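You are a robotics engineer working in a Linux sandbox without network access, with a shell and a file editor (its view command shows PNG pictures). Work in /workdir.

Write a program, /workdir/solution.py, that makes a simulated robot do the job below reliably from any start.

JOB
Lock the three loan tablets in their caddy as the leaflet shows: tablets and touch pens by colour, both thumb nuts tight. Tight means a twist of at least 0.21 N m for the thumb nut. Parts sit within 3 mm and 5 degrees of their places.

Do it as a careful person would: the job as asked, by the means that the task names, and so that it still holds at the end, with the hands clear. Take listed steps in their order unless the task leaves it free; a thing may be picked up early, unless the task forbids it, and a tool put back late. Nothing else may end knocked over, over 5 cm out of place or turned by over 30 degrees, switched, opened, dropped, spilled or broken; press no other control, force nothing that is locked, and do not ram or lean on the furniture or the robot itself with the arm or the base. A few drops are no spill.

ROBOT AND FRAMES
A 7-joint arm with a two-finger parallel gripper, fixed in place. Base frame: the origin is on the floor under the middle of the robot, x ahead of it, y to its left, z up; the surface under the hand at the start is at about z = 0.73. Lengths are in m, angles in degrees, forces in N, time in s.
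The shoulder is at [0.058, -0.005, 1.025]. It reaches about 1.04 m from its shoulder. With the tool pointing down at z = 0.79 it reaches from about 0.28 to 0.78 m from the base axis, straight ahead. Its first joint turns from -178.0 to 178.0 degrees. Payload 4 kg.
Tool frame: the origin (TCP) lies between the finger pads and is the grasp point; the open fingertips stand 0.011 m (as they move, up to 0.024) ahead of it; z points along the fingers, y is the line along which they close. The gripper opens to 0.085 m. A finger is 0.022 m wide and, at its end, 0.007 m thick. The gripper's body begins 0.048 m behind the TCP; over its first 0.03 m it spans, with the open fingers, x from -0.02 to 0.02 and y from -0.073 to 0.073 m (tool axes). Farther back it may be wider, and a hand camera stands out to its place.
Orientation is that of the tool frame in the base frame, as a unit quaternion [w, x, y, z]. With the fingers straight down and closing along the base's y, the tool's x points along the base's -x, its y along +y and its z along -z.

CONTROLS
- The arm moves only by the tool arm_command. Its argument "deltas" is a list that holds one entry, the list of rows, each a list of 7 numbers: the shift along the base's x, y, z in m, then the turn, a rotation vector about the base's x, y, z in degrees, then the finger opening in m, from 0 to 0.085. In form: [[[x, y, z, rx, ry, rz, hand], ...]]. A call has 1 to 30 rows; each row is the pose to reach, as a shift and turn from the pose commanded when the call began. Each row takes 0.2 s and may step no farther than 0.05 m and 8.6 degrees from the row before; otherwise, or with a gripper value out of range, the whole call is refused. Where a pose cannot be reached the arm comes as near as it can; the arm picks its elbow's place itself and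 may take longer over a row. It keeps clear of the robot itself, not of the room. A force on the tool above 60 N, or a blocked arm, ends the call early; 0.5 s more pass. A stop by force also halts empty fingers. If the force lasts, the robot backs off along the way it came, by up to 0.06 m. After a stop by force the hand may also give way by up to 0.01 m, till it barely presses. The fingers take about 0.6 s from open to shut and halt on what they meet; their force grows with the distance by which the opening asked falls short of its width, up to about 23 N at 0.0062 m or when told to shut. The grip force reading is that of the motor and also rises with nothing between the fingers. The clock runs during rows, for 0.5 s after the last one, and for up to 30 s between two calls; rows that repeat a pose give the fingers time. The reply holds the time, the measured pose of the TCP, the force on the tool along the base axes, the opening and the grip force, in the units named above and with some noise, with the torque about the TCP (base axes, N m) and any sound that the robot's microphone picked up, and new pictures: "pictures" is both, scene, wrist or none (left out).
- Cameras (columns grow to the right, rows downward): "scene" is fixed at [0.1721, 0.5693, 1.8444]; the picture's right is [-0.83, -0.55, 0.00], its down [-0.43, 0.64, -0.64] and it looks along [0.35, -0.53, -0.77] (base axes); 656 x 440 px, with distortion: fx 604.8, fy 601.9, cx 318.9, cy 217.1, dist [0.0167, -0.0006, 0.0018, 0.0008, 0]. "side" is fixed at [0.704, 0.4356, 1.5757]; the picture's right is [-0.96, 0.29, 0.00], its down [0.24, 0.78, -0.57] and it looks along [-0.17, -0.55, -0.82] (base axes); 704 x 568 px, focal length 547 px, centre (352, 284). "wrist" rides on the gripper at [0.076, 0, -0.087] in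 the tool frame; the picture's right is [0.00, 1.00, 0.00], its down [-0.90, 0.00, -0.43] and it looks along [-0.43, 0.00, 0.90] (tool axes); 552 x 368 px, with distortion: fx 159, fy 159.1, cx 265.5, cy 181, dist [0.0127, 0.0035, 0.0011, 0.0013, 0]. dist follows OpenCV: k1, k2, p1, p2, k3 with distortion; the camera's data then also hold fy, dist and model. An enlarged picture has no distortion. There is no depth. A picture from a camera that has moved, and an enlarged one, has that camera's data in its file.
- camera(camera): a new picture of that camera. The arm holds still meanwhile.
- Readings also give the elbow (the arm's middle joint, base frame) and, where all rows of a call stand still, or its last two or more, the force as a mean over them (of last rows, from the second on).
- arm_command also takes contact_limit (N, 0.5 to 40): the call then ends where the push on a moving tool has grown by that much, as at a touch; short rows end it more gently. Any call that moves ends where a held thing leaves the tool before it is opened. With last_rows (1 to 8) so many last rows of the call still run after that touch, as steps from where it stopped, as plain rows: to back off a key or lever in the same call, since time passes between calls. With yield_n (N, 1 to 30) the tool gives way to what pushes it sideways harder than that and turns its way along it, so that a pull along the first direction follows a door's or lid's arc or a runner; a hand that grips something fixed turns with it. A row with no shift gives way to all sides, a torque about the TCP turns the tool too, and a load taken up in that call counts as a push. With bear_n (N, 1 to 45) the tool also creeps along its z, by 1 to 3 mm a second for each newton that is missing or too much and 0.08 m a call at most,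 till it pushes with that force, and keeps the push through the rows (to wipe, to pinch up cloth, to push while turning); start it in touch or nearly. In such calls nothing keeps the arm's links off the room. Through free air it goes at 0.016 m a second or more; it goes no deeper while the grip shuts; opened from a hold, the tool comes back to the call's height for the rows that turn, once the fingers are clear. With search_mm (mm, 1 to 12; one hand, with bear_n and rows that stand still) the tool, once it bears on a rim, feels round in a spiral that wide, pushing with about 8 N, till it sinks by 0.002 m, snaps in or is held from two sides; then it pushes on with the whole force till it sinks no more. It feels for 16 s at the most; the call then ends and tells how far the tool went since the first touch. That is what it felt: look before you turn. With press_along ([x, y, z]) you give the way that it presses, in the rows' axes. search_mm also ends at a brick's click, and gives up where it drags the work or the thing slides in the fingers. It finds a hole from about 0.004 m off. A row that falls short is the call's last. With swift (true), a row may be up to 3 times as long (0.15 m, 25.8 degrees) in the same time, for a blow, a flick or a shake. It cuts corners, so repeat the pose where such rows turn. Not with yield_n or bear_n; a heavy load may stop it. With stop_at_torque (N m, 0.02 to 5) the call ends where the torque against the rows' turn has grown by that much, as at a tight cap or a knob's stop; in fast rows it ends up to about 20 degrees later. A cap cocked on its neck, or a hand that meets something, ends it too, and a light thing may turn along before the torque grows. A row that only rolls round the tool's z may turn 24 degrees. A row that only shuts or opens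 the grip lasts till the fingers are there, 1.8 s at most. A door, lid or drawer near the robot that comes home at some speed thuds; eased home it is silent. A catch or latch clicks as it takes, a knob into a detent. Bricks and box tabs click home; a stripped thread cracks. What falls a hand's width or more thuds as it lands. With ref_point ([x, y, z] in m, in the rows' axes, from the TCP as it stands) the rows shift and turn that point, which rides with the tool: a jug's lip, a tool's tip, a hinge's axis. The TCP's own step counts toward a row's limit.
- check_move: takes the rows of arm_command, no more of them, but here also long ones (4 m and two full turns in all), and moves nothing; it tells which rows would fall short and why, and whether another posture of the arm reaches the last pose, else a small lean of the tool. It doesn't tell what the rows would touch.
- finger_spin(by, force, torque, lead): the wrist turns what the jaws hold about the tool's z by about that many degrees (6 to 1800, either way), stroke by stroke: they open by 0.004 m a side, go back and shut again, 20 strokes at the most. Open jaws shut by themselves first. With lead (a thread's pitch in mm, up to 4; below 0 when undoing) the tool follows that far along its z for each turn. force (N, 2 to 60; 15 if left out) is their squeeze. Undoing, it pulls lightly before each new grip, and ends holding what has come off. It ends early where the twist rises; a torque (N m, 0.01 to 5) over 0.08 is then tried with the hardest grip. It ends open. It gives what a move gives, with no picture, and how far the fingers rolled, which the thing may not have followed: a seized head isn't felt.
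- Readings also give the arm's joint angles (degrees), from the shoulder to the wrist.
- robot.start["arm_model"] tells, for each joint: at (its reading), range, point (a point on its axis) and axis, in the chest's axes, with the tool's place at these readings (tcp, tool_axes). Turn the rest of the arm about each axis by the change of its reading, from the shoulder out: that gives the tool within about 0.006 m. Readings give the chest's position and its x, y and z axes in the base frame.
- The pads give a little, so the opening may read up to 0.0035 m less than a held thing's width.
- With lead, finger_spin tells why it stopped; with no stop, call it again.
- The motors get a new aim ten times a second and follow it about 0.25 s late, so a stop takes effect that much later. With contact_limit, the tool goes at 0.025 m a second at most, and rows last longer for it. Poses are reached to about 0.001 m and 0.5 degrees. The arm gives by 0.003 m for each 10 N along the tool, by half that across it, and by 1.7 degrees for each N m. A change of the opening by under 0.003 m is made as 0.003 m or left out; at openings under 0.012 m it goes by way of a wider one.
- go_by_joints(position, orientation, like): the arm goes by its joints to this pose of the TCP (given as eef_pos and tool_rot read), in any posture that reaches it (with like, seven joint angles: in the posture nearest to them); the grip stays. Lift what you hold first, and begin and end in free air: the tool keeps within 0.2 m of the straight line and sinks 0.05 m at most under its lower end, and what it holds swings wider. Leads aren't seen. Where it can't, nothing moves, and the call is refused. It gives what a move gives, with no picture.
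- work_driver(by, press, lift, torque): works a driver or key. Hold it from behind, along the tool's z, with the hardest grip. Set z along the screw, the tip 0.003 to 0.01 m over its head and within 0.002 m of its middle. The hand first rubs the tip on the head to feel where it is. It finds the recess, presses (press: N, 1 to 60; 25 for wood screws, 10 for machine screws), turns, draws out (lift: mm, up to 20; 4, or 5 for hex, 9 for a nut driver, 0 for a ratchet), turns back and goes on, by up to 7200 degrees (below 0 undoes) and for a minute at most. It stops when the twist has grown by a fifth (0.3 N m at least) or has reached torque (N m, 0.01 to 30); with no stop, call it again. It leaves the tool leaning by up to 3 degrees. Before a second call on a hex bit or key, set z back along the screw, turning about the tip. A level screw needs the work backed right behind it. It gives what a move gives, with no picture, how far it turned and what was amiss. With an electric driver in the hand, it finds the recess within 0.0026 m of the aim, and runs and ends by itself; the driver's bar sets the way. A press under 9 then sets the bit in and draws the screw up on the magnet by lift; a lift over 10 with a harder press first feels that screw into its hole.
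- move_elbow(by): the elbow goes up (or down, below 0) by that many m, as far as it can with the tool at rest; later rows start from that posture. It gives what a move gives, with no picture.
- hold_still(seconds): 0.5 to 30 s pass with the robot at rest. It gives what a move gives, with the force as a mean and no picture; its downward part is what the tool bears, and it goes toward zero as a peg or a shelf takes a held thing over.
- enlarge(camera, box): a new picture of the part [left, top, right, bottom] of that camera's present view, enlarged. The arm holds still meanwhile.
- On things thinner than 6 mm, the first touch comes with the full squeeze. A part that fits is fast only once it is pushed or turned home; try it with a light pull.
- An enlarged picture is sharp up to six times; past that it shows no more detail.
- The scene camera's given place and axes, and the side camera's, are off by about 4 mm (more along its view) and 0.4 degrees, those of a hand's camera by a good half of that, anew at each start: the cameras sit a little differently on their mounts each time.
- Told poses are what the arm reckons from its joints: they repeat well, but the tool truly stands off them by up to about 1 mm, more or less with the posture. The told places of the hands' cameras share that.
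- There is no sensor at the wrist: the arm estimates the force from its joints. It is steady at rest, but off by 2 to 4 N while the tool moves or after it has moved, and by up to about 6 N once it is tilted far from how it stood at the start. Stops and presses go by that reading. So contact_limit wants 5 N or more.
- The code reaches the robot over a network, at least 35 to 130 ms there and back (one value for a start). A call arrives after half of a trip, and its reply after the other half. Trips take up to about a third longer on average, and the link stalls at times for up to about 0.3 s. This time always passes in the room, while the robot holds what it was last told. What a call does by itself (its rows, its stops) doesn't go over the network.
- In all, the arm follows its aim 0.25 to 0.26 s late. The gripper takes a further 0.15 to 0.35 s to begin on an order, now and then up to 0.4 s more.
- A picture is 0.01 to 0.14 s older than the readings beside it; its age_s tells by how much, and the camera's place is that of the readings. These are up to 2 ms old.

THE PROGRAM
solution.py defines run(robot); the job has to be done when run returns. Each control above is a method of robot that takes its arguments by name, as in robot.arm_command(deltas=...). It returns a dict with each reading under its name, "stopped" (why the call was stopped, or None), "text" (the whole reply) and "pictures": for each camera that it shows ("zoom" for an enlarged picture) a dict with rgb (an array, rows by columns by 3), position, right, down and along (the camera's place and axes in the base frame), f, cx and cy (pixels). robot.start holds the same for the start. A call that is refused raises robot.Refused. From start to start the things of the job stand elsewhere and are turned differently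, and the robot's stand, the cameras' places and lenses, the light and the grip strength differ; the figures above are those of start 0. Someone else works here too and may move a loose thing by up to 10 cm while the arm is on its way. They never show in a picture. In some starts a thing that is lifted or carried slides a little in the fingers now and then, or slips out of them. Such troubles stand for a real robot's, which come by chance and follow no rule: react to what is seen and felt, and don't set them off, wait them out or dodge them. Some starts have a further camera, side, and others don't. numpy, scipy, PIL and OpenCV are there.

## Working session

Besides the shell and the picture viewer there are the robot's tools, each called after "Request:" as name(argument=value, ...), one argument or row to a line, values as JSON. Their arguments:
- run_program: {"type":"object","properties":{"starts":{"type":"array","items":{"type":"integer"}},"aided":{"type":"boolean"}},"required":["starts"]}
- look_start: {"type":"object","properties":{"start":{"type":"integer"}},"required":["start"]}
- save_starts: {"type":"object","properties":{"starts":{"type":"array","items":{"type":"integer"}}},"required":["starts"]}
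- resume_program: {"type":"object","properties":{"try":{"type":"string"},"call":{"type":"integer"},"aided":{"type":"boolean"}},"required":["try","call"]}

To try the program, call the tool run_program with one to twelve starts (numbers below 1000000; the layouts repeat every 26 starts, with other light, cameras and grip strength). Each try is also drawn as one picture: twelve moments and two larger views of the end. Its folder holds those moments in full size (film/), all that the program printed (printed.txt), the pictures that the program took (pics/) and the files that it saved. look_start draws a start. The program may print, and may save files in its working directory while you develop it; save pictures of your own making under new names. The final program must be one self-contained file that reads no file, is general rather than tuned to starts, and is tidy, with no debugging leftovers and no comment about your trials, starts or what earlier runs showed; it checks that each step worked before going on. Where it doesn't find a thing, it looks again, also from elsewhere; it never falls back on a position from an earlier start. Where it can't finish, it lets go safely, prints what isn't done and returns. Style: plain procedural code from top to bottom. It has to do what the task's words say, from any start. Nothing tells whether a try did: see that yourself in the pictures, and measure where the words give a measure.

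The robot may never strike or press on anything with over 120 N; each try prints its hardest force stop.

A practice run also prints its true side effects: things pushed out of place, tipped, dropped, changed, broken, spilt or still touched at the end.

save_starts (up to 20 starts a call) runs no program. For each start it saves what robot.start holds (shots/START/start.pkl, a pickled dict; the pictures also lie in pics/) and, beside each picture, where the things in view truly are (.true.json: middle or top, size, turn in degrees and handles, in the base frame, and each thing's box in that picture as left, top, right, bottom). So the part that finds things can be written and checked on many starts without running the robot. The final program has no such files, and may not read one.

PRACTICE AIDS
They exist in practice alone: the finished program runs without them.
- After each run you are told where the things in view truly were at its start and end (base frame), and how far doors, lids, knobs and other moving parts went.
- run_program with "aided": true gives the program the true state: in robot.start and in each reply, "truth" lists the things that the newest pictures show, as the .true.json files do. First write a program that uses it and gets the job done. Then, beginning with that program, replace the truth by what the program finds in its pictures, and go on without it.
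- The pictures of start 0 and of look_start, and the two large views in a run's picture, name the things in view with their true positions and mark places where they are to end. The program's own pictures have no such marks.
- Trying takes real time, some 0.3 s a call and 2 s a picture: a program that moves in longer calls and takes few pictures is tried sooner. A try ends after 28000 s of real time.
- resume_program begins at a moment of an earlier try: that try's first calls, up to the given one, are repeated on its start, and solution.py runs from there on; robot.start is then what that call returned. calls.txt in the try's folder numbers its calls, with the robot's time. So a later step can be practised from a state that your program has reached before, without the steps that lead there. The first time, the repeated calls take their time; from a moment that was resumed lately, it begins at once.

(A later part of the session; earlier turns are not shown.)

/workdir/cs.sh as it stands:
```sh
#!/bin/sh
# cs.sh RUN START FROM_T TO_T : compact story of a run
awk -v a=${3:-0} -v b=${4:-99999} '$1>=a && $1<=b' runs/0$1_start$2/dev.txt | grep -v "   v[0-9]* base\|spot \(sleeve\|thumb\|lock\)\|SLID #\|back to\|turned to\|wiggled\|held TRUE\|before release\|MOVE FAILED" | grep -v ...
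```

Request:
run_program(
  starts=[24,2,6,8,4,1,3,10,14,18,22,23],
  aided=true,
)

```text
start 24: the program ran to its end; ended at 938 s after 311 calls; force stops 0; side effects: none; picture: runs/059_start24/film.png
truly, at the start (base frame, m): caddy base middle [0.592, -0.098, 0.815], turned -105.0 degrees; loan tablet middle [0.605, 0.183, 0.803], turned -90.0 degrees; loan tablet middle [0.605, 0.215, 0.803], turned -90.0 degrees; loan tablet middle [0.605, 0.248, 0.803], turned -90.0 degrees; divider middle [0.605, 0.28, 0.776], turned -90.0 degrees; divider middle [0.605, 0.307, 0.776], turned -90.0 degrees; divider middle [0.605, 0.334, 0.776], turned -90.0 degrees; divider middle [0.605, 0.361, 0.776], turned -90.0 degrees; touch pen middle [0.63, 0.42, 0.789], turned -90.0 degrees; touch pen middle [0.67, 0.42, 0.789], turned -90.0 degrees; touch pen middle [0.71, 0.42, 0.789], turned -90.0 degrees; lock bar middle [0.747, 0.168, 0.736], turned 95.0 degrees; spacer sleeve middle [0.423, 0.33, 0.748], turned -36.0 degrees; spacer sleeve middle [0.577, 0.389, 0.748], turned 28.0 degrees; thumb nut middle [0.442, 0.121, 0.737], turned 90.0 degrees; thumb nut middle [0.507, 0.075, 0.737], turned -85.0 degrees
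truly, at the end (base frame, m): caddy base middle [0.586, -0.097, 0.815], turned -105.0 degrees; loan tablet middle [0.605, 0.183, 0.803], turned -90.0 degrees; loan tablet middle [0.605, 0.215, 0.803], turned -90.0 degrees; loan tablet middle [0.605, 0.248, 0.803], turned -90.0 degrees; divider middle [0.605, -0.081, 0.778], turned -105.0 degrees; divider middle [0.595, -0.12, 0.778], turned -105.0 degrees; divider middle [0.615, -0.043, 0.779], turned -105.0 degrees; divider middle [0.585, -0.158, 0.778], turned -105.0 degrees; touch pen middle [0.629, 0.424, 0.789], turned -56.0 degrees; touch pen middle [0.67, 0.42, 0.789], turned -90.0 degrees; touch pen middle [0.71, 0.42, 0.789], turned -90.0 degrees; lock bar middle [0.747, 0.168, 0.736], turned 95.0 degrees; spacer sleeve middle [0.423, 0.33, 0.748], turned -36.0 degrees; spacer sleeve middle [0.577, 0.389, 0.748], turned 28.0 degrees; thumb nut middle [0.442, 0.121, 0.737], turned 90.0 degrees; thumb nut middle [0.507, 0.075, 0.737], turned -85.0 degrees
FALL divider idx 0 call 30 t 8.1
divider: the arm was stopped on its way (the held thing left the tool)
FALL divider idx 3 call 216 t 9.7
divider: the arm was stopped on its way (the held thing left the tool)
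Traceback (most recent call last):
  File "solution.py", line 1981, in run
    try: _run(Spy(robot))
         ~~~~^^^^^^^^^^^^
  File "solution.py", line 1852, in run
    install(part)
    ~~~~~~~^^^^^^
  File "solution.py", line 1905, in outer
    if before: before(*a, **k)
               ~~~~~~^^^^^^^^^
  File "solution.py", line 2010, in _stop
    if part.kind is not DIVIDER: raise SystemError('dividers done')
                                 ^^^^^^^^^^^^^^^^^^^^^^^^^^^^^^^^^^
SystemError: dividers done

start 2: the program ran to its end; ended at 2176 s after 742 calls; force stops 0; side effects: none; picture: runs/059_start2/film.png
truly, at the start (base frame, m): caddy base middle [0.606, -0.114, 0.815], turned -88.0 degrees; loan tablet middle [0.605, 0.183, 0.803], turned -90.0 degrees; loan tablet middle [0.605, 0.215, 0.803], turned -90.0 degrees; loan tablet middle [0.605, 0.248, 0.803], turned -90.0 degrees; divider middle [0.605, 0.28, 0.776], turned -90.0 degrees; divider middle [0.605, 0.307, 0.776], turned -90.0 degrees; divider middle [0.605, 0.334, 0.776], turned -90.0 degrees; divider middle [0.605, 0.361, 0.776], turned -90.0 degrees; touch pen middle [0.63, 0.42, 0.789], turned -90.0 degrees; touch pen middle [0.67, 0.42, 0.789], turned -90.0 degrees; touch pen middle [0.71, 0.42, 0.789], turned -90.0 degrees; lock bar middle [0.659, 0.066, 0.736], turned 172.0 degrees; spacer sleeve middle [0.565, 0.413, 0.748], turned -84.0 degrees; spacer sleeve middle [0.463, 0.388, 0.748], turned 166.0 degrees; thumb nut middle [0.302, 0.068, 0.737], turned 4.0 degrees; thumb nut middle [0.433, 0.052, 0.737], turned -160.0 degrees
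truly, at the end (base frame, m): caddy base middle [0.606, -0.114, 0.815], turned -88.0 degrees; loan tablet middle [0.605, 0.183, 0.803], turned -90.0 degrees; loan tablet middle [0.605, 0.215, 0.803], turned -90.0 degrees; loan tablet middle [0.605, 0.246, 0.803], turned -90.0 degrees; divider middle [0.601, 0.266, 0.796], turned -90.0 degrees; divider middle [0.62, -0.134, 0.778], turned -87.0 degrees; divider middle [0.618, -0.054, 0.778], turned -88.0 degrees; divider middle [0.622, -0.174, 0.778], turned -88.0 degrees; touch pen middle [0.634, 0.424, 0.789], turned -78.0 degrees; touch pen middle [0.67, 0.42, 0.789], turned -90.0 degrees; touch pen middle [0.71, 0.42, 0.789], turned -90.0 degrees; lock bar middle [0.659, 0.066, 0.736], turned 172.0 degrees; spacer sleeve middle [0.576, 0.459, 0.738], turned 178.0 degrees; spacer sleeve middle [0.455, 0.402, 0.738], turned -124.0 degrees; thumb nut middle [0.302, 0.068, 0.737], turned 4.0 degrees; thumb nut middle [0.433, 0.052, 0.737], turned -160.0 degrees
FALL divider idx 1 call 56 t 8.9
divider: the arm was stopped on its way (the held thing left the tool)
divider: it did not come up between the fingers
FALL divider idx 3 call 356 t 7.9
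divider: the arm was stopped on its way (the held thing left the tool)
divider: it was not found
divider: it was not found
Stopped at divider: it was not found.
Not done: divider, pink tablet, teal tablet, yellow tablet, pink touch pen, teal touch pen, yellow touch pen, sleeve, sleeve, lock bar, thumb nut, thumb nut

start 6: the program ran to its end; ended at 974 s after 339 calls; force stops 0; side effects: none; picture: runs/059_start6/film.png
truly, at the start (base frame, m): caddy base middle [0.565, -0.172, 0.815], turned -92.0 degrees; loan tablet middle [0.605, 0.133, 0.803], turned -90.0 degrees; loan tablet middle [0.605, 0.165, 0.803], turned -90.0 degrees; loan tablet middle [0.605, 0.198, 0.803], turned -90.0 degrees; divider middle [0.605, 0.23, 0.776], turned -90.0 degrees; divider middle [0.605, 0.257, 0.776], turned -90.0 degrees; divider middle [0.605, 0.284, 0.776], turned -90.0 degrees; divider middle [0.605, 0.311, 0.776], turned -90.0 degrees; touch pen middle [0.63, 0.37, 0.789], turned -90.0 degrees; touch pen middle [0.67, 0.37, 0.789], turned -90.0 degrees; touch pen middle [0.71, 0.37, 0.789], turned -90.0 degrees; lock bar middle [0.654, 0.028, 0.736], turned -20.0 degrees; spacer sleeve middle [0.743, 0.212, 0.748], turned 162.0 degrees; spacer sleeve middle [0.377, 0.19, 0.748], turned -103.0 degrees; thumb nut middle [0.418, 0.105, 0.737], turned -11.0 degrees; thumb nut middle [0.467, -0.011, 0.737], turned -33.0 degrees
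truly, at the end (base frame, m): caddy base middle [0.564, -0.172, 0.815], turned -92.0 degrees; loan tablet middle [0.605, 0.133, 0.803], turned -90.0 degrees; loan tablet middle [0.605, 0.165, 0.803], turned -90.0 degrees; loan tablet middle [0.605, 0.198, 0.803], turned -90.0 degrees; divider middle [0.578, -0.153, 0.778], turned -92.0 degrees; divider middle [0.577, -0.193, 0.778], turned -92.0 degrees; divider middle [0.579, -0.113, 0.778], turned -91.0 degrees; divider middle [0.576, -0.233, 0.778], turned -92.0 degrees; touch pen middle [0.634, 0.374, 0.789], turned -79.0 degrees; touch pen middle [0.67, 0.37, 0.789], turned -90.0 degrees; touch pen middle [0.71, 0.37, 0.789], turned -90.0 degrees; lock bar middle [0.654, 0.028, 0.736], turned -20.0 degrees; spacer sleeve middle [0.743, 0.212, 0.748], turned 162.0 degrees; spacer sleeve middle [0.377, 0.19, 0.748], turned -103.0 degrees; thumb nut middle [0.418, 0.105, 0.737], turned -11.0 degrees; thumb nut middle [0.467, -0.011, 0.737], turned -33.0 degrees
FALL divider idx 0 call 31 t 10.5
divider: the arm was stopped on its way (the held thing left the tool)
FALL divider idx 1 call 148 t 5.9
divider: it did not come up flat between the fingers (the held thing left the tool)
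FALL divider idx 2 call 191 t 6.8
divider: the arm was stopped on its way (the held thing left the tool)
FALL divider idx 3 call 264 t 10.6
divider: the arm was stopped on its way (the held thing left the tool)
Traceback (most recent call last):
  File "solution.py", line 1981, in run
    try: _run(Spy(robot))
         ~~~~^^^^^^^^^^^^
  File "solution.py", line 1852, in run
    install(part)
    ~~~~~~~^^^^^^
  File "solution.py", line 1905, in outer
    if before: before(*a, **k)
               ~~~~~~^^^^^^^^^
  File "solution.py", line 2010, in _stop
    if part.kind is not DIVIDER: raise SystemError('dividers done')
                                 ^^^^^^^^^^^^^^^^^^^^^^^^^^^^^^^^^^
SystemError: dividers done

start 8: the program ran to its end; ended at 697 s after 256 calls; force stops 0; side effects: none; picture: runs/059_start8/film.png
truly, at the start (base frame, m): caddy base middle [0.649, -0.213, 0.815], turned -86.0 degrees; loan tablet middle [0.655, 0.083, 0.803], turned -90.0 degrees; loan tablet middle [0.655, 0.115, 0.803], turned -90.0 degrees; loan tablet middle [0.655, 0.148, 0.803], turned -90.0 degrees; divider middle [0.655, 0.18, 0.776], turned -90.0 degrees; divider middle [0.655, 0.207, 0.776], turned -90.0 degrees; divider middle [0.655, 0.234, 0.776], turned -90.0 degrees; divider middle [0.655, 0.261, 0.776], turned -90.0 degrees; touch pen middle [0.68, 0.32, 0.789], turned -90.0 degrees; touch pen middle [0.72, 0.32, 0.789], turned -90.0 degrees; touch pen middle [0.76, 0.32, 0.789], turned -90.0 degrees; lock bar middle [0.627, -0.049, 0.736], turned -6.0 degrees; spacer sleeve middle [0.452, 0.151, 0.748], turned -150.0 degrees; spacer sleeve middle [0.549, 0.311, 0.748], turned -166.0 degrees; thumb nut middle [0.538, 0.037,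 0.737], turned 14.0 degrees; thumb nut middle [0.59, 0.031, 0.737], turned -87.0 degrees
truly, at the end (base frame, m): caddy base middle [0.648, -0.213, 0.815], turned -86.0 degrees; loan tablet middle [0.655, 0.083, 0.803], turned -90.0 degrees; loan tablet middle [0.655, 0.115, 0.803], turned -90.0 degrees; loan tablet middle [0.655, 0.148, 0.803], turned -90.0 degrees; divider middle [0.66, -0.192, 0.778], turned -86.0 degrees; divider middle [0.663, -0.232, 0.778], turned -86.0 degrees; divider middle [0.657, -0.152, 0.778], turned -86.0 degrees; divider middle [0.666, -0.272, 0.778], turned 94.0 degrees; touch pen middle [0.681, 0.324, 0.789], turned -79.0 degrees; touch pen middle [0.72, 0.323, 0.789], turned -91.0 degrees; touch pen middle [0.76, 0.32, 0.789], turned -90.0 degrees; lock bar middle [0.627, -0.049, 0.736], turned -6.0 degrees; spacer sleeve middle [0.452, 0.151, 0.748], turned -150.0 degrees; spacer sleeve middle [0.549, 0.311, 0.748], turned -166.0 degrees; thumb nut middle [0.538, 0.037, 0.737], turned 14.0 degrees; thumb nut middle [0.59, 0.031, 0.737], turned -87.0 degrees
FALL divider idx 0 call 30 t 6.6
divider: the arm was stopped on its way (the held thing left the tool)
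FALL divider idx 3 call 181 t 8.0
divider: the arm was stopped on its way (the held thing left the tool)
Traceback (most recent call last):
  File "solution.py", line 1981, in run
    try: _run(Spy(robot))
         ~~~~^^^^^^^^^^^^
  File "solution.py", line 1852, in run
    install(part)
    ~~~~~~~^^^^^^
  File "solution.py", line 1905, in outer
    if before: before(*a, **k)
               ~~~~~~^^^^^^^^^
  File "solution.py", line 2010, in _stop
    if part.kind is not DIVIDER: raise SystemError('dividers done')
                                 ^^^^^^^^^^^^^^^^^^^^^^^^^^^^^^^^^^
SystemError: dividers done

start 4: the program ran to its end; ended at 635 s after 238 calls; force stops 0; side effects: none; picture: runs/059_start4/film.png
truly, at the start (base frame, m): caddy base middle [0.62, -0.118, 0.815], turned -88.0 degrees; loan tablet middle [0.605, 0.183, 0.803], turned -90.0 degrees; loan tablet middle [0.605, 0.215, 0.803], turned -90.0 degrees; loan tablet middle [0.605, 0.248, 0.803], turned -90.0 degrees; divider middle [0.605, 0.28, 0.776], turned -90.0 degrees; divider middle [0.605, 0.307, 0.776], turned -90.0 degrees; divider middle [0.605, 0.334, 0.776], turned -90.0 degrees; divider middle [0.605, 0.361, 0.776], turned -90.0 degrees; touch pen middle [0.63, 0.42, 0.789], turned -90.0 degrees; touch pen middle [0.67, 0.42, 0.789], turned -90.0 degrees; touch pen middle [0.71, 0.42, 0.789], turned -90.0 degrees; lock bar middle [0.612, 0.034, 0.736], turned 2.0 degrees; spacer sleeve middle [0.502, 0.077, 0.748], turned 164.0 degrees; spacer sleeve middle [0.55, 0.087, 0.748], turned 37.0 degrees; thumb nut middle [0.45, 0.079, 0.737], turned -114.0 degrees; thumb nut middle [0.437, 0.026, 0.737], turned 175.0 degrees
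truly, at the end (base frame, m): caddy base middle [0.62, -0.118, 0.815], turned -89.0 degrees; loan tablet middle [0.605, 0.183, 0.803], turned -90.0 degrees; loan tablet middle [0.605, 0.215, 0.803], turned -90.0 degrees; loan tablet middle [0.605, 0.248, 0.803], turned -90.0 degrees; divider middle [0.633, -0.099, 0.779], turned -89.0 degrees; divider middle [0.635, -0.137, 0.779], turned -89.0 degrees; divider middle [0.632, -0.058, 0.778], turned -89.0 degrees; divider middle [0.635, -0.178, 0.778], turned -89.0 degrees; touch pen middle [0.632, 0.424, 0.789], turned -80.0 degrees; touch pen middle [0.671, 0.424, 0.789], turned -79.0 degrees; touch pen middle [0.71, 0.42, 0.789], turned -90.0 degrees; lock bar middle [0.612, 0.034, 0.736], turned 2.0 degrees; spacer sleeve middle [0.502, 0.077, 0.748], turned 164.0 degrees; spacer sleeve middle [0.55, 0.087, 0.748], turned 37.0 degrees; thumb nut middle [0.45, 0.079, 0.737], turned -114.0 degrees; thumb nut middle [0.437, 0.026, 0.737], turned 175.0 degrees
FALL divider idx 0 call 30 t 7.9
divider: the arm was stopped on its way (the held thing left the tool)
FALL divider idx 1 call 130 t 10.2
divider: the arm was stopped on its way (the held thing left the tool)
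Traceback (most recent call last):
  File "solution.py", line 1981, in run
    try: _run(Spy(robot))
         ~~~~^^^^^^^^^^^^
  File "solution.py", line 1852, in run
    install(part)
    ~~~~~~~^^^^^^
  File "solution.py", line 1905, in outer
    if before: before(*a, **k)
               ~~~~~~^^^^^^^^^
  File "solution.py", line 2010, in _stop
    if part.kind is not DIVIDER: raise SystemError('dividers done')
                                 ^^^^^^^^^^^^^^^^^^^^^^^^^^^^^^^^^^
SystemError: dividers done

start 1: the program ran to its end; ended at 868 s after 357 calls; force stops 0; side effects: none; picture: runs/059_start1/film.png
truly, at the start (base frame, m): caddy base middle [0.621, -0.505, 0.815], turned -97.0 degrees; loan tablet middle [0.605, -0.217, 0.803], turned -90.0 degrees; loan tablet middle [0.605, -0.185, 0.803], turned -90.0 degrees; loan tablet middle [0.605, -0.152, 0.803], turned -90.0 degrees; divider middle [0.605, -0.12, 0.776], turned -90.0 degrees; divider middle [0.605, -0.093, 0.776], turned -90.0 degrees; divider middle [0.605, -0.066, 0.776], turned -90.0 degrees; divider middle [0.605, -0.039, 0.776], turned -90.0 degrees; touch pen middle [0.63, 0.02, 0.789], turned -90.0 degrees; touch pen middle [0.67, 0.02, 0.789], turned -90.0 degrees; touch pen middle [0.71, 0.02, 0.789], turned -90.0 degrees; lock bar middle [0.6, -0.359, 0.736], turned 0.0 degrees; spacer sleeve middle [0.755, -0.121, 0.748], turned -16.0 degrees; spacer sleeve middle [0.397, -0.068, 0.748], turned 136.0 degrees; thumb nut middle [0.339, -0.388, 0.737], turned -131.0 degrees; thumb nut middle [0.519, -0.293, 0.737], turned -78.0 degrees
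truly, at the end (base frame, m): caddy base middle [0.621, -0.505, 0.815], turned -97.0 degrees; loan tablet middle [0.605, -0.217, 0.803], turned -90.0 degrees; loan tablet middle [0.605, -0.185, 0.803], turned -90.0 degrees; loan tablet middle [0.605, -0.152, 0.803], turned -90.0 degrees; divider middle [0.605, -0.121, 0.777], turned -90.0 degrees; divider middle [0.605, -0.111, 0.799], turned -90.0 degrees; divider middle [0.641, -0.447, 0.778], turned -97.0 degrees; divider middle [0.627, -0.566, 0.778], turned 83.0 degrees; touch pen middle [0.631, 0.024, 0.789], turned -79.0 degrees; touch pen middle [0.669, 0.024, 0.789], turned -79.0 degrees; touch pen middle [0.71, 0.02, 0.789], turned -90.0 degrees; lock bar middle [0.6, -0.359, 0.736], turned 0.0 degrees; spacer sleeve middle [0.755, -0.121, 0.748], turned -16.0 degrees; spacer sleeve middle [0.397, -0.068, 0.748], turned 136.0 degrees; thumb nut middle [0.339, -0.388, 0.737], turned -131.0 degrees; thumb nut middle [0.519, -0.293, 0.737], turned -78.0 degrees
FALL divider idx 0 call 33 t 10.6
divider: the arm was stopped on its way (the held thing left the tool)
FALL divider idx 1 call 130 t 5.9
divider: it did not come up flat between the fingers (the held thing left the tool)
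FALL divider idx 2 call 172 t 6.5
divider: the arm was stopped on its way (the held thing left the tool)
divider: there is no room or reach to grip it
divider: there is no room or reach to grip it
divider: there is no room or reach to grip it
divider: there is no room or reach to grip it
divider: there is no room or reach to grip it
divider: there is no room or reach to grip it
divider: there is no room or reach to grip it
divider: there is no room or reach to grip it
divider: there is no room or reach to grip it
divider: there is no room or reach to grip it
divider: there is no room or reach to grip it
divider: there is no room or reach to grip it
Stopped at divider: it does not stay in its place.
Not done: divider, divider, pink tablet, teal tablet, yellow tablet, pink touch pen, teal touch pen, yellow touch pen, sleeve, sleeve, lock bar, thumb nut, thumb nut

start 3: the program ran to its end; ended at 1854 s after 675 calls; force stops 0; side effects: none; picture: runs/059_start3/film.png
truly, at the start (base frame, m): caddy base middle [0.608, -0.114, 0.815], turned 82.0 degrees; loan tablet middle [0.605, 0.183, 0.803], turned -90.0 degrees; loan tablet middle [0.605, 0.215, 0.803], turned -90.0 degrees; loan tablet middle [0.605, 0.248, 0.803], turned -90.0 degrees; divider middle [0.605, 0.28, 0.776], turned -90.0 degrees; divider middle [0.605, 0.307, 0.776], turned -90.0 degrees; divider middle [0.605, 0.334, 0.776], turned -90.0 degrees; divider middle [0.605, 0.361, 0.776], turned -90.0 degrees; touch pen middle [0.63, 0.42, 0.789], turned -90.0 degrees; touch pen middle [0.67, 0.42, 0.789], turned -90.0 degrees; touch pen middle [0.71, 0.42, 0.789], turned -90.0 degrees; lock bar middle [0.459, 0.058, 0.736], turned -177.0 degrees; spacer sleeve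 middle [0.441, 0.296, 0.748], turned -86.0 degrees; spacer sleeve middle [0.745, 0.31, 0.748], turned -104.0 degrees; thumb nut middle [0.317, 0.07, 0.737], turned -70.0 degrees; thumb nut middle [0.588, 0.131, 0.737], turned 43.0 degrees
truly, at the end (base frame, m): caddy base middle [0.608, -0.114, 0.815], turned 82.0 degrees; loan tablet middle [0.605, 0.183, 0.803], turned -90.0 degrees; loan tablet middle [0.605, 0.215, 0.803], turned -90.0 degrees; loan tablet middle [0.605, 0.248, 0.803], turned -90.0 degrees; divider middle [0.604, 0.305, 0.76], turned -87.0 degrees; divider middle [0.597, -0.092, 0.778], turned -98.0 degrees; divider middle [0.585, -0.171, 0.778], turned -98.0 degrees; divider middle [0.602, -0.053, 0.778], turned -98.0 degrees; touch pen middle [0.631, 0.424, 0.789], turned -79.0 degrees; touch pen middle [0.67, 0.423, 0.789], turned -92.0 degrees; touch pen middle [0.71, 0.42, 0.789], turned -90.0 degrees; lock bar middle [0.459, 0.058, 0.736], turned -177.0 degrees; spacer sleeve middle [0.441, 0.296, 0.748], turned -86.0 degrees; spacer sleeve middle [0.745, 0.31, 0.748], turned -104.0 degrees; thumb nut middle [0.317, 0.07, 0.737], turned -70.0 degrees; thumb nut middle [0.588, 0.131, 0.737], turned 43.0 degrees
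FALL divider idx 0 call 30 t 6.6
divider: the arm was stopped on its way (the held thing left the tool)
FALL divider idx 2 call 174 t 11.9
divider: the arm was stopped on its way (the held thing left the tool)
FALL divider idx 3 call 245 t 7.1
divider: the arm was stopped on its way (the held thing left the tool)
Stopped at divider: it does not stay in its place.
Not done: divider, pink tablet, teal tablet, yellow tablet, pink touch pen, teal touch pen, yellow touch pen, sleeve, sleeve, lock bar, thumb nut, thumb nut

start 10: the program ran to its end; ended at 336 s after 120 calls; force stops 0; side effects: none; picture: runs/059_start10/film.png
truly, at the start (base frame, m): caddy base middle [0.68, 0.251, 0.815], turned -66.0 degrees; loan tablet middle [0.511, 0.486, 0.803], turned -45.0 degrees; loan tablet middle [0.488, 0.509, 0.803], turned -45.0 degrees; loan tablet middle [0.465, 0.532, 0.803], turned -45.0 degrees; divider middle [0.442, 0.555, 0.776], turned -45.0 degrees; divider middle [0.423, 0.574, 0.776], turned -45.0 degrees; divider middle [0.404, 0.593, 0.776], turned -45.0 degrees; divider middle [0.385, 0.612, 0.776], turned -45.0 degrees; touch pen middle [0.361, 0.672, 0.789], turned -45.0 degrees; touch pen middle [0.389, 0.7, 0.789], turned -45.0 degrees; touch pen middle [0.417, 0.728, 0.789], turned -45.0 degrees; lock bar middle [0.585, 0.416, 0.736], turned 47.0 degrees; spacer sleeve middle [0.356, 0.399, 0.748], turned -151.0 degrees; spacer sleeve middle [0.327, 0.446, 0.748], turned 137.0 degrees; thumb nut middle [0.39, 0.244, 0.737], turned 142.0 degrees; thumb nut middle [0.513, 0.427, 0.737], turned 55.0 degrees
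truly, at the end (base frame, m): caddy base middle [0.68, 0.25, 0.815], turned -66.0 degrees; loan tablet middle [0.511, 0.486, 0.803], turned -45.0 degrees; loan tablet middle [0.488, 0.509, 0.803], turned -45.0 degrees; loan tablet middle [0.465, 0.532, 0.803], turned -45.0 degrees; divider middle [0.684, 0.275, 0.778], turned -66.0 degrees; divider middle [0.7, 0.238, 0.778], turned -66.0 degrees; divider middle [0.667, 0.311, 0.778], turned -66.0 degrees; divider middle [0.717, 0.202, 0.778], turned -66.0 degrees; touch pen middle [0.361, 0.672, 0.789], turned -45.0 degrees; touch pen middle [0.389, 0.7, 0.789], turned -45.0 degrees; touch pen middle [0.417, 0.728, 0.789], turned -45.0 degrees; lock bar middle [0.585, 0.416, 0.736], turned 47.0 degrees; spacer sleeve middle [0.356, 0.399, 0.748], turned -151.0 degrees; spacer sleeve middle [0.327, 0.446, 0.748], turned 137.0 degrees; thumb nut middle [0.39, 0.244, 0.737], turned 142.0 degrees; thumb nut middle [0.513, 0.427, 0.737], turned 55.0 degrees
Traceback (most recent call last):
  File "solution.py", line 1981, in run
    try: _run(Spy(robot))
         ~~~~^^^^^^^^^^^^
  File "solution.py", line 1852, in run
    install(part)
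    ~~~~~~~^^^^^^
  File "solution.py", line 1905, in outer
    if before: before(*a, **k)
               ~~~~~~^^^^^^^^^
  File "solution.py", line 2010, in _stop
    if part.kind is not DIVIDER: raise SystemError('dividers done')
                                 ^^^^^^^^^^^^^^^^^^^^^^^^^^^^^^^^^^
SystemError: dividers done

start 14: the program ran to its end; ended at 693 s after 239 calls; force stops 0; side effects: none; picture: runs/059_start14/film.png
truly, at the start (base frame, m): caddy base middle [0.619, -0.227, 0.815], turned -85.0 degrees; loan tablet middle [0.605, 0.083, 0.803], turned -90.0 degrees; loan tablet middle [0.605, 0.115, 0.803], turned -90.0 degrees; loan tablet middle [0.605, 0.148, 0.803], turned -90.0 degrees; divider middle [0.605, 0.18, 0.776], turned -90.0 degrees; divider middle [0.605, 0.207, 0.776], turned -90.0 degrees; divider middle [0.605, 0.234, 0.776], turned -90.0 degrees; divider middle [0.605, 0.261, 0.776], turned -90.0 degrees; touch pen middle [0.63, 0.32, 0.789], turned -90.0 degrees; touch pen middle [0.67, 0.32, 0.789], turned -90.0 degrees; touch pen middle [0.71, 0.32, 0.789], turned -90.0 degrees; lock bar middle [0.347, -0.109, 0.736], turned -105.0 degrees; spacer sleeve middle [0.46, 0.092, 0.748], turned 105.0 degrees; spacer sleeve middle [0.76, 0.302, 0.748], turned -162.0 degrees; thumb nut middle [0.431, -0.007, 0.737], turned 101.0 degrees; thumb nut middle [0.615, -0.001, 0.737], turned 102.0 degrees
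truly, at the end (base frame, m): caddy base middle [0.619, -0.227, 0.815], turned -85.0 degrees; loan tablet middle [0.605, 0.083, 0.803], turned -90.0 degrees; loan tablet middle [0.605, 0.115, 0.803], turned -90.0 degrees; loan tablet middle [0.605, 0.148, 0.803], turned -90.0 degrees; divider middle [0.631, -0.206, 0.778], turned -85.0 degrees; divider middle [0.634, -0.245, 0.778], turned 95.0 degrees; divider middle [0.627, -0.166, 0.778], turned -85.0 degrees; divider middle [0.637, -0.285, 0.778], turned 95.0 degrees; touch pen middle [0.634, 0.324, 0.789], turned -101.0 degrees; touch pen middle [0.67, 0.32, 0.789], turned -90.0 degrees; touch pen middle [0.71, 0.32, 0.789], turned -90.0 degrees; lock bar middle [0.347, -0.109, 0.736], turned -105.0 degrees; spacer sleeve middle [0.46, 0.092, 0.748], turned 105.0 degrees; spacer sleeve middle [0.76, 0.302, 0.748], turned -162.0 degrees; thumb nut middle [0.431, -0.007, 0.737], turned 101.0 degrees; thumb nut middle [0.615, -0.001, 0.737], turned 102.0 degrees
FALL divider idx 0 call 31 t 10.6
divider: the arm was stopped on its way (the held thing left the tool)
FALL divider idx 2 call 153 t 6.8
divider: the arm was stopped on its way (the held thing left the tool)
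Traceback (most recent call last):
  File "solution.py", line 1981, in run
    try: _run(Spy(robot))
         ~~~~^^^^^^^^^^^^
  File "solution.py", line 1852, in run
    install(part)
    ~~~~~~~^^^^^^
  File "solution.py", line 1905, in outer
    if before: before(*a, **k)
               ~~~~~~^^^^^^^^^
  File "solution.py", line 2010, in _stop
    if part.kind is not DIVIDER: raise SystemError('dividers done')
                                 ^^^^^^^^^^^^^^^^^^^^^^^^^^^^^^^^^^
SystemError: dividers done

start 18: the program ran to its end; ended at 649 s after 235 calls; force stops 0; side effects: none; picture: runs/059_start18/film.png
truly, at the start (base frame, m): caddy base middle [0.267, -0.657, 0.815], turned -130.0 degrees; loan tablet middle [0.487, -0.44, 0.803], turned -135.0 degrees; loan tablet middle [0.51, -0.417, 0.803], turned -135.0 degrees; loan tablet middle [0.532, -0.394, 0.803], turned -135.0 degrees; divider middle [0.555, -0.371, 0.776], turned -135.0 degrees; divider middle [0.574, -0.352, 0.776], turned -135.0 degrees; divider middle [0.594, -0.333, 0.776], turned -135.0 degrees; divider middle [0.613, -0.314, 0.776], turned -135.0 degrees; touch pen middle [0.672, -0.29, 0.789], turned -135.0 degrees; touch pen middle [0.7, -0.318, 0.789], turned -135.0 degrees; touch pen middle [0.728, -0.346, 0.789], turned -135.0 degrees; lock bar middle [0.332, -0.502, 0.736], turned -50.0 degrees; spacer sleeve middle [0.675, -0.476, 0.748], turned 174.0 degrees; spacer sleeve middle [0.768, -0.484, 0.748], turned -100.0 degrees; thumb nut middle [0.218, -0.335, 0.737], turned -102.0 degrees; thumb nut middle [0.445, -0.528, 0.737], turned -124.0 degrees
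truly, at the end (base frame, m): caddy base middle [0.267, -0.657, 0.815], turned -130.0 degrees; loan tablet middle [0.487, -0.44, 0.803], turned -135.0 degrees; loan tablet middle [0.51, -0.417, 0.803], turned -135.0 degrees; loan tablet middle [0.533, -0.394, 0.803], turned -135.0 degrees; divider middle [0.291, -0.651, 0.778], turned -130.0 degrees; divider middle [0.264, -0.682, 0.779], turned 50.0 degrees; divider middle [0.317, -0.62, 0.778], turned -130.0 degrees; divider middle [0.239, -0.711, 0.778], turned -130.0 degrees; touch pen middle [0.672, -0.29, 0.789], turned -135.0 degrees; touch pen middle [0.7, -0.318, 0.789], turned -135.0 degrees; touch pen middle [0.728, -0.346, 0.789], turned -135.0 degrees; lock bar middle [0.332, -0.502, 0.736], turned -50.0 degrees; spacer sleeve middle [0.675, -0.476, 0.748], turned 174.0 degrees; spacer sleeve middle [0.768, -0.484, 0.748], turned -100.0 degrees; thumb nut middle [0.218, -0.335, 0.737], turned -102.0 degrees; thumb nut middle [0.445, -0.528, 0.737], turned -124.0 degrees
FALL divider idx 2 call 84 t 10.5
divider: the arm was stopped on its way (the held thing left the tool)
FALL divider idx 3 call 174 t 8.9
divider: the arm was stopped on its way (the held thing left the tool)
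Traceback (most recent call last):
  File "solution.py", line 1981, in run
    try: _run(Spy(robot))
         ~~~~^^^^^^^^^^^^
  File "solution.py", line 1852, in run
    install(part)
    ~~~~~~~^^^^^^
  File "solution.py", line 1905, in outer
    if before: before(*a, **k)
               ~~~~~~^^^^^^^^^
  File "solution.py", line 2010, in _stop
    if part.kind is not DIVIDER: raise SystemError('dividers done')
                                 ^^^^^^^^^^^^^^^^^^^^^^^^^^^^^^^^^^
SystemError: dividers done

start 22: the program ran to its end; ended at 902 s after 315 calls; force stops 0; side effects: none; picture: runs/059_start22/film.png
truly, at the start (base frame, m): caddy base middle [0.591, -0.489, 0.815], turned -93.0 degrees; loan tablet middle [0.605, -0.217, 0.803], turned -90.0 degrees; loan tablet middle [0.605, -0.185, 0.803], turned -90.0 degrees; loan tablet middle [0.605, -0.152, 0.803], turned -90.0 degrees; divider middle [0.605, -0.12, 0.776], turned -90.0 degrees; divider middle [0.605, -0.093, 0.776], turned -90.0 degrees; divider middle [0.605, -0.066, 0.776], turned -90.0 degrees; divider middle [0.605, -0.039, 0.776], turned -90.0 degrees; touch pen middle [0.63, 0.02, 0.789], turned -90.0 degrees; touch pen middle [0.67, 0.02, 0.789], turned -90.0 degrees; touch pen middle [0.71, 0.02, 0.789], turned -90.0 degrees; lock bar middle [0.643, -0.349, 0.736], turned -180.0 degrees; spacer sleeve middle [0.772, -0.056, 0.748], turned -27.0 degrees; spacer sleeve middle [0.747, -0.097, 0.748], turned -163.0 degrees; thumb nut middle [0.371, -0.42, 0.737], turned 27.0 degrees; thumb nut middle [0.442, -0.324, 0.737], turned -81.0 degrees
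truly, at the end (base frame, m): caddy base middle [0.591, -0.489, 0.815], turned -93.0 degrees; loan tablet middle [0.605, -0.217, 0.803], turned -90.0 degrees; loan tablet middle [0.605, -0.185, 0.803], turned -90.0 degrees; loan tablet middle [0.605, -0.152, 0.803], turned -90.0 degrees; divider middle [0.606, -0.47, 0.778], turned -93.0 degrees; divider middle [0.604, -0.51, 0.778], turned 87.0 degrees; divider middle [0.608, -0.43, 0.778], turned -93.0 degrees; divider middle [0.602, -0.55, 0.778], turned 87.0 degrees; touch pen middle [0.629, 0.02, 0.789], turned -101.0 degrees; touch pen middle [0.672, 0.017, 0.789], turned -91.0 degrees; touch pen middle [0.71, 0.02, 0.789], turned -90.0 degrees; lock bar middle [0.643, -0.349, 0.736], turned -180.0 degrees; spacer sleeve middle [0.772, -0.056, 0.748], turned -27.0 degrees; spacer sleeve middle [0.747, -0.097, 0.748], turned -163.0 degrees; thumb nut middle [0.371, -0.42, 0.737], turned 27.0 degrees; thumb nut middle [0.442, -0.324, 0.737], turned -81.0 degrees
FALL divider idx 0 call 32 t 9.5
divider: the arm was stopped on its way (the held thing left the tool)
FALL divider idx 1 call 139 t 6.9
divider: the arm was stopped on its way (the held thing left the tool)
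divider: the arm was stopped on its way (stopped in row 14: the force on the tool changed by as much as was asked; the commanded pose now lies on the row's line, as far along as the tool got)
FALL divider idx 2 call 228 t 9.4
divider: the arm was stopped on its way (the held thing left the tool)
Traceback (most recent call last):
  File "solution.py", line 1981, in run
    try: _run(Spy(robot))
         ~~~~^^^^^^^^^^^^
  File "solution.py", line 1852, in run
    install(part)
    ~~~~~~~^^^^^^
  File "solution.py", line 1905, in outer
    if before: before(*a, **k)
               ~~~~~~^^^^^^^^^
  File "solution.py", line 2010, in _stop
    if part.kind is not DIVIDER: raise SystemError('dividers done')
                                 ^^^^^^^^^^^^^^^^^^^^^^^^^^^^^^^^^^
SystemError: dividers done

start 23: the program ran to its end; ended at 357 s after 133 calls; force stops 0; side effects: none; picture: runs/059_start23/film.png
truly, at the start (base frame, m): caddy base middle [0.54, -0.167, 0.815], turned -90.0 degrees; loan tablet middle [0.605, 0.133, 0.803], turned -90.0 degrees; loan tablet middle [0.605, 0.165, 0.803], turned -90.0 degrees; loan tablet middle [0.605, 0.198, 0.803], turned -90.0 degrees; divider middle [0.605, 0.23, 0.776], turned -90.0 degrees; divider middle [0.605, 0.257, 0.776], turned -90.0 degrees; divider middle [0.605, 0.284, 0.776], turned -90.0 degrees; divider middle [0.605, 0.311, 0.776], turned -90.0 degrees; touch pen middle [0.63, 0.37, 0.789], turned -90.0 degrees; touch pen middle [0.67, 0.37, 0.789], turned -90.0 degrees; touch pen middle [0.71, 0.37, 0.789], turned -90.0 degrees; lock bar middle [0.639, -0.002, 0.736], turned 9.0 degrees; spacer sleeve middle [0.363, 0.293, 0.748], turned -54.0 degrees; spacer sleeve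 middle [0.813, 0.34, 0.748], turned -77.0 degrees; thumb nut middle [0.308, 0.062, 0.737], turned 41.0 degrees; thumb nut middle [0.456, 0.069, 0.737], turned 96.0 degrees
truly, at the end (base frame, m): caddy base middle [0.54, -0.167, 0.815], turned -90.0 degrees; loan tablet middle [0.605, 0.133, 0.803], turned -90.0 degrees; loan tablet middle [0.605, 0.165, 0.803], turned -90.0 degrees; loan tablet middle [0.605, 0.198, 0.803], turned -90.0 degrees; divider middle [0.554, -0.147, 0.778], turned -90.0 degrees; divider middle [0.553, -0.187, 0.778], turned -90.0 degrees; divider middle [0.554, -0.107, 0.778], turned -90.0 degrees; divider middle [0.554, -0.227, 0.778], turned -90.0 degrees; touch pen middle [0.63, 0.37, 0.789], turned -90.0 degrees; touch pen middle [0.67, 0.37, 0.789], turned -90.0 degrees; touch pen middle [0.71, 0.37, 0.789], turned -90.0 degrees; lock bar middle [0.639, -0.002, 0.736], turned 9.0 degrees; spacer sleeve middle [0.363, 0.293, 0.748], turned -54.0 degrees; spacer sleeve middle [0.813, 0.34, 0.748], turned -77.0 degrees; thumb nut middle [0.308, 0.062, 0.737], turned 41.0 degrees; thumb nut middle [0.456, 0.069, 0.737], turned 96.0 degrees
FALL divider idx 2 call 81 t 5.8
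divider: it did not come up flat between the fingers (the held thing left the tool)
Traceback (most recent call last):
  File "solution.py", line 1981, in run
    try: _run(Spy(robot))
         ~~~~^^^^^^^^^^^^
  File "solution.py", line 1852, in run
    install(part)
    ~~~~~~~^^^^^^
  File "solution.py", line 1905, in outer
    if before: before(*a, **k)
               ~~~~~~^^^^^^^^^
  File "solution.py", line 2010, in _stop
    if part.kind is not DIVIDER: raise SystemError('dividers done')
                                 ^^^^^^^^^^^^^^^^^^^^^^^^^^^^^^^^^^
SystemError: dividers done
```

```bash
cd /workdir; sh cs.sh 59 3 640 1300 170 | grep -v "v[0-9]* divider" | head -50; echo; sh cs.sh 59 2 150 1000 170 | grep -v "v[0-9]* \(divider\|thumb\|lock\)" | head -50
```

```text
 647.4 lowered, left 0.1 [0.3 0.1] F [-0.1, -1.0, -0.4] call 228
 647.4 slot_in None left 0.1
 653.1 after release TRUE [ 1.1 -0.3 -1. ] tilt 0
 654.7 INSTALL divider None [ 0. 20.] call 234
 660.6 grip (8, 0.021, -0.018, -18) 0 180 ease 3.3
 675.5 taken gap 0.0081 hold [ 0.5 0. -0.2] F 40.8 call 242
 682.6 FALL divider call 245 [-19.8 67.8 160.4]
 682.6 PRINT divider: the arm was stopped on its way (the held thing left the tool)
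 723.7 v68 spot stray [([-3, 81, 29], 0.66), ([-3, 81, 29], 0.66), ([21, 401, 50], 0.13)] cpu 13.1
 749.1 v72 stray divider [-3.8 81. 29.4] axis [-1.9 57.3 0. ] 0.87 0.76 TRUE [-0.4 -0.1 0.4] tilt 90
 749.1 PRESS (([68.5, 83.7, 56.1]), 87, (-10.0)) to [-63.7 79.1 29.4] 0
 773.5 SLID TO [-59.9 79.6 29.7] cpu 0.8
 788.5 v76 stray divider [-66.6 78.5 29.6] axis [-1.2 57.3 -1.3] 0.33 0.29 TRUE [58.4 0.2 -0.3] tilt 90
 813.3 v82 spot stray [([-7, 79, 29], 0.61), ([-7, 79, 29], 0.61), ([-7, 79, 29], 0.61)] cpu 15.7
 841.1 v86 stray divider [-7.2 79.4 29.6] axis [-1.2 57.3 0.3] 0.87 0.75 TRUE [-0.9 0.1 0. ] tilt 90
 841.1 PRESS (([65.3, 61.4, 57. ]), -66, (29.0)) to [-67.5 93.2 29.6] 0
 867.2 SLID TO [-63.4 92.6 29.8] cpu 1.0
 884.0 v90 stray divider [-67.6 99.7 27.3] axis [-0.4 57.3 -0.6] 0.24 0.22 TRUE [ 59.3 -1.7 -20.8] tilt 90
 908.6 v96 spot stray [([-7, 79, 29], 0.59), ([-7, 79, 29], 0.58), ([-7, 79, 29], 0.57)] cpu 13.2
 933.9 v100 stray divider [-7.7 78.8 29.5] axis [-0.7 57.3 -0.1] 0.87 0.75 TRUE [-0.5 -0.1 0.6] tilt 90
 933.9 PRESS (([-6.5, 69.6, 57. ]), -62, (20.0)) to [ -8.2 123.8 29.5] 0
 958.5 SLID TO [ -6.3 121.3 30.2] cpu 2.5
 975.1 v104 stray divider [ -4.3 121.8 33.9] axis [-0.1 56.7 8.5] 0.14 0.14 TRUE [ 1.1 -0.4 -32.7] tilt 90
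 999.4 v110 spot stray [([-2, 89, 29], 0.68), ([-2, 89, 29], 0.67), ([-2, 89, 29], 0.67)] cpu 13.9
1025.6 v114 stray divider [-2.6 89.3 29.6] axis [-7.3 56.8 -0.2] 0.88 0.78 TRUE [-0.6 0.1 0.2] tilt 90
1025.6 PRESS (([ 1.2, 66. , 57.2]), 118, (-20.0)) to [ -6.4 119.1 29.6] 15
1051.3 SLID TO [ -4.7 116.8 29.9] cpu 5.5
1068.2 v118 stray divider [ -8.1 116.3 28.2] axis [-19.7 52. 13.9] 0.12 0.08 TRUE [ -4.4 -8.1 -25.8] tilt 90
1092.7 v124 spot stray [([-2, 89, 29], 0.68), ([-2, 89, 29], 0.68), ([-2, 89, 29], 0.67)] cpu 12.8
1117.8 v128 stray divider [-2.3 89.4 29.4] axis [-7.1 56.9 -0.5] 0.85 0.75 TRUE [-0.8 -0.2 0.1] tilt 90
1117.8 PRESS (([ 0.2, 65.9, 57.1]), -92, (20.0)) to [ -4.2 104.3 29.4] -30
1143.1 SLID TO [ -1.5 102.8 29.9] cpu 4.1
1163.2 v132 stray divider [-3.9 99. 23. ] axis [16.1 54.6 -6.4] 0.07 0.04 TRUE [ 3.5 -5.4 -9.7] tilt 90
1187.5 v138 spot stray [([-2, 89, 29], 0.71), ([-2, 89, 29], 0.71), ([-2, 89, 29], 0.71)] cpu 13.7
1213.6 v142 stray divider [-2.3 89.3 29.3] axis [-7.1 56.9 0.3] 0.87 0.77 TRUE [-0.8 -0.2 0.2] tilt 90
1213.6 PRESS (([-13.1, 64.2, 56.7]), 118, (-20.0)) to [ 11.9 136.4 29.3] 0
1240.3 SLID TO [ 13.1 133. 30.2] cpu 4.6
1256.7 v146 stray divider [ 14.2 134.9 49.6] axis [ -8.1 55.8 -10. ] 0.06 0.06 TRUE [-16.8 32. -38.4] tilt 90
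1281.2 v152 spot stray [([-1, 89, 29], 0.69), ([-1, 89, 29], 0.68), ([-1, 89, 29], 0.68)] cpu 11.6

 154.2 taken gap 0.0056 hold [ 0.6 0. -0.1] F 20.3 call 53
 163.1 FALL divider call 56 [-27.2 119.3 274.9]
 163.1 PRINT divider: the arm was stopped on its way (the held thing left the tool)
 201.4 v18 spot stray [([-53, 189, 24], 0.8), ([-53, 189, 24], 0.8), ([-53, 189, 24], 0.8)] cpu 17.1
 230.7 v22 stray divider [-53.1 188.8 25. ] axis [-24.7 -50.8 9.6] 0.74 0.72 TRUE [0.3 0.4 0.1] tilt 81
 612.4 SCOOP (180, 0, 0.013, (0.066), 50) 0.025 (40, 0.026, -0.018, 0) 0 ease 4.0
 646.0 PRINT divider: it did not come up between the fingers
 673.7 v57 stray divider [-55.8 198.2 21.7] axis [-28.6 -48. 12.6] 0.13 0.13 TRUE [-2.5 -1.9 -7.1] tilt 87
 698.9 v63 spot stray [([-50, 203, 22], 0.79), ([-50, 203, 21], 0.79), ([-50, 203, 22], 0.78)] cpu 15.2
 726.8 v67 stray divider [-50. 203.4 22.4] axis [-34.2 -45.9 3.2] 0.73 0.71 TRUE [ 0.3 -0.3 -0. ] tilt 87
```

```bash
cd /workdir && sh cs.sh 59 2 900 2200 170 | grep -v "v[0-9]* \(thumb\|lock\)" | head -40; echo;  sh cs.sh 59 1 440 640 170 | head -20
```

```text
1091.2 SCOOP (180, 8, 0.009, (0.022), 58) 0.028 (40, 0.026, -0.018, 0) 0 ease 3.1
1149.5 lowered, left 1.1 [-0.2 -0.4] F [0.2, 0.4, -0.2] call 301
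1157.9 SQUARED [-0.4 -0. -0.9] TRUE [-0.7 0.3 0.5] tilt 0
1174.5 lowered, left 0.2 [-0.2 -0.4] F [-2.0, 0.5, -3.2] call 312
1188.0 lowered, left 0.9 [ 1.7 -0.2] F [2.6, 0.4, -1.2] call 315
1188.0 slot_in None left 0.9
1193.7 after release TRUE [-0. -0.3 -0.9] tilt 0
1196.1 v102 divider [0.5 0.3 0. 0.1] 1.00 TRUE [-0.4 -0.6 -0.9] tilt 0
1196.1 INSTALL divider None [ 0. -20.] call 321
1201.8 v103 divider [ 0.2 0.1 0. -0. ] 1.00 TRUE [-0.9 -0.3 -0.9] tilt 0
1201.8 grip (24, 0.026, 0, -7) 0 0 ease 3.9
1206.9 v104 divider [-0. 0.2 0. -0. ] 0.74 TRUE [-0.9 -0.5 -0.9] tilt 0
1213.7 taken gap 0.0052 hold [-0.1 0. 0.3] F 19.8 call 329
1235.0 lowered, left 0.2 [0.6 0.8] F [-0.1, 0.1, -2.2] call 336
1248.7 lowered, left 0.4 [-0.3 0.2] F [-0.7, 0.0, -2.4] call 339
1248.7 slot_in None left 0.4
1254.2 after release TRUE [-0.8 -0.3 -0.9] tilt 0
1256.0 v107 divider [-0.2 0.1 0. 0.2] 1.00 TRUE [-0.9 -0.2 -0.9] tilt 0
1256.0 INSTALL divider None [ 0. 20.] call 345
1262.3 v108 divider [-0. -0.4 0. -0. ] 1.00 TRUE [-0.8 0.2 -0.9] tilt 0
1262.3 grip (8, 0.021, -0.018, -18) 0 0 ease 3.3
1269.5 v109 divider [-0. 0.7 0. -0. ] 0.85 TRUE [-0.8 -0.5 -0.9] tilt 0
1276.0 taken gap 0.0085 hold [-0.3 0. 0.3] F 21.9 call 353
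1283.9 FALL divider call 356 [-19.5 68.6 229.1]
1283.9 PRINT divider: the arm was stopped on its way (the held thing left the tool)
1320.2 v113 spot stray [([0, 27, 45], 0.21), ([0, 27, 43], 0.2), ([0, 34, 54], 0.2)] cpu 12.4
1345.0 v117 stray divider [-3.5 32.1 53.5] axis [ 0.6 -44.7 35.8] 0.61 0.25 TRUE [ 1.4 -20.9 -6.8] tilt 20
1357.2 v121 stray divider [ 1.8 28.9 47.6] axis [ -0.4 49.6 -28.7] 0.60 0.23 TRUE [ -6.7 -26.3 9.7] tilt 20
1371.7 v125 spot stray [([-2, 28, 46], 0.24), ([0, 27, 43], 0.24), ([0, 26, 42], 0.24)] cpu 10.8
1394.8 v129 stray divider [-4. 32.3 53.5] axis [ 0.5 -44.8 35.8] 0.64 0.28 TRUE [ 0.8 -20.8 -6.8] tilt 20
1406.8 v133 stray divider [-0.4 32.4 53.9] axis [ -0.2 44.5 -36.1] 0.63 0.28 TRUE [ -4.3 -20.5 6.7] tilt 20
1423.8 v137 spot stray [([-53, -717, 6], 0.26), ([-53, -717, 6], 0.25), ([-50, -411, 17], 0.19)] cpu 8.6
1447.7 v141 stray divider [ -55.6 -724.6 11.1] axis [ -0. -57.3 0.2] 0.29 0.29 TRUE [ -70.9 -36.4 -335. ] tilt 0
1460.5 v145 stray divider [ -55.8 -724.8 10.4] axis [ -0. -57.3 0.1] 0.20 0.20 TRUE [ -71.2 -36.4 -335.2] tilt 0
1484.0 v149 spot stray [([-450, 85, -11], 0.35), ([-489, 62, -1], 0.24), ([-489, 62, 0], 0.24)] cpu 11.6
1508.1 v153 stray divider [-450.6 84.4 -6.7] axis [-57. 0. -6.2] 0.35 0.33 TRUE [ -33.6 -23.7 -451. ] tilt 20
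1521.1 v157 stray divider [-491.6 60.7 6.7] axis [ 1. -57.1 -4.4] 0.19 0.15 TRUE [-478. 109.2 14.1] tilt 20
1544.3 v160 spot stray [([-451, 235, -6], 0.31), ([-450, 228, -6], 0.29), ([-451, 229, -6], 0.29)] cpu 8.9
1565.3 v163 stray divider [-450.4 244.1 -3.9] axis [-57.2 0. -2.9] 0.33 0.33 TRUE [-193.4 -46.7 -448.6] tilt 20
1577.1 v167 stray divider [-450.3 233.3 -5.5] axis [57. -0.1 5.4] 0.33 0.33 TRUE [182.3 -28.5 450.4] tilt 20

 443.1 SQUARED [0. 0. 0.1] TRUE [-0.9 -0.3 -0.2] tilt 0
 448.7 lowered, left 0.1 [ 0.4 -0.7] F [0.2, -2.2, -2.9] call 152
 462.3 lowered, left 0.6 [0.5 0.3] F [3.1, -2.7, 0.5] call 155
 462.3 slot_in None left 0.6
 467.8 after release TRUE [-0.2 -0.5 -0.6] tilt 0
 469.9 v43 divider [-0.2 0. 0. -0.1] 1.00 TRUE [-0.3 -0.7 -0.6] tilt 0
 469.9 INSTALL divider None [ 0. -20.] call 161
 475.9 v44 divider [-0. -0.2 0. -0. ] 1.00 TRUE [ 0.2 -1.3 -0.6] tilt 0
 475.9 grip (24, 0.026, 0, -7) 0 0 ease 3.8
 481.0 v45 divider [ 0. -0.2 0. 0.1] 0.79 TRUE [ 0.2 -1. -0.6] tilt 0
 487.9 taken gap 0.0053 hold [-0.1 0. 0.1] F 29.2 call 169
 494.4 FALL divider call 172 [ -4.8 91.8 153. ]
 494.4 PRINT divider: the arm was stopped on its way (the held thing left the tool)
 537.5 v49 spot stray [([1, 48, 44], 0.22), ([1, 49, 44], 0.22), ([2, 52, 50], 0.22)] cpu 13.7
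 563.4 v53 stray divider [ 3. 47.8 40.8] axis [ 0. -54.6 17.3] 0.62 0.34 TRUE [ 2.8 -10.1 -11.9] tilt 1
 563.4 PRINT divider: there is no room or reach to grip it
 588.3 v57 stray divider [ 2.6 47.5 40.1] axis [ 0.1 -54.7 17. ] 0.69 0.38 TRUE [ 2.4 -10.8 -12. ] tilt 1
 588.3 PRINT divider: there is no room or reach to grip it
 612.8 v61 stray divider [-0.3 47.6 40.2] axis [ 0.1 -54.8 16.8] 0.69 0.38 TRUE [ -0.5 -10.7 -12. ] tilt 1
 612.8 PRINT divider: there is no room or reach to grip it
```

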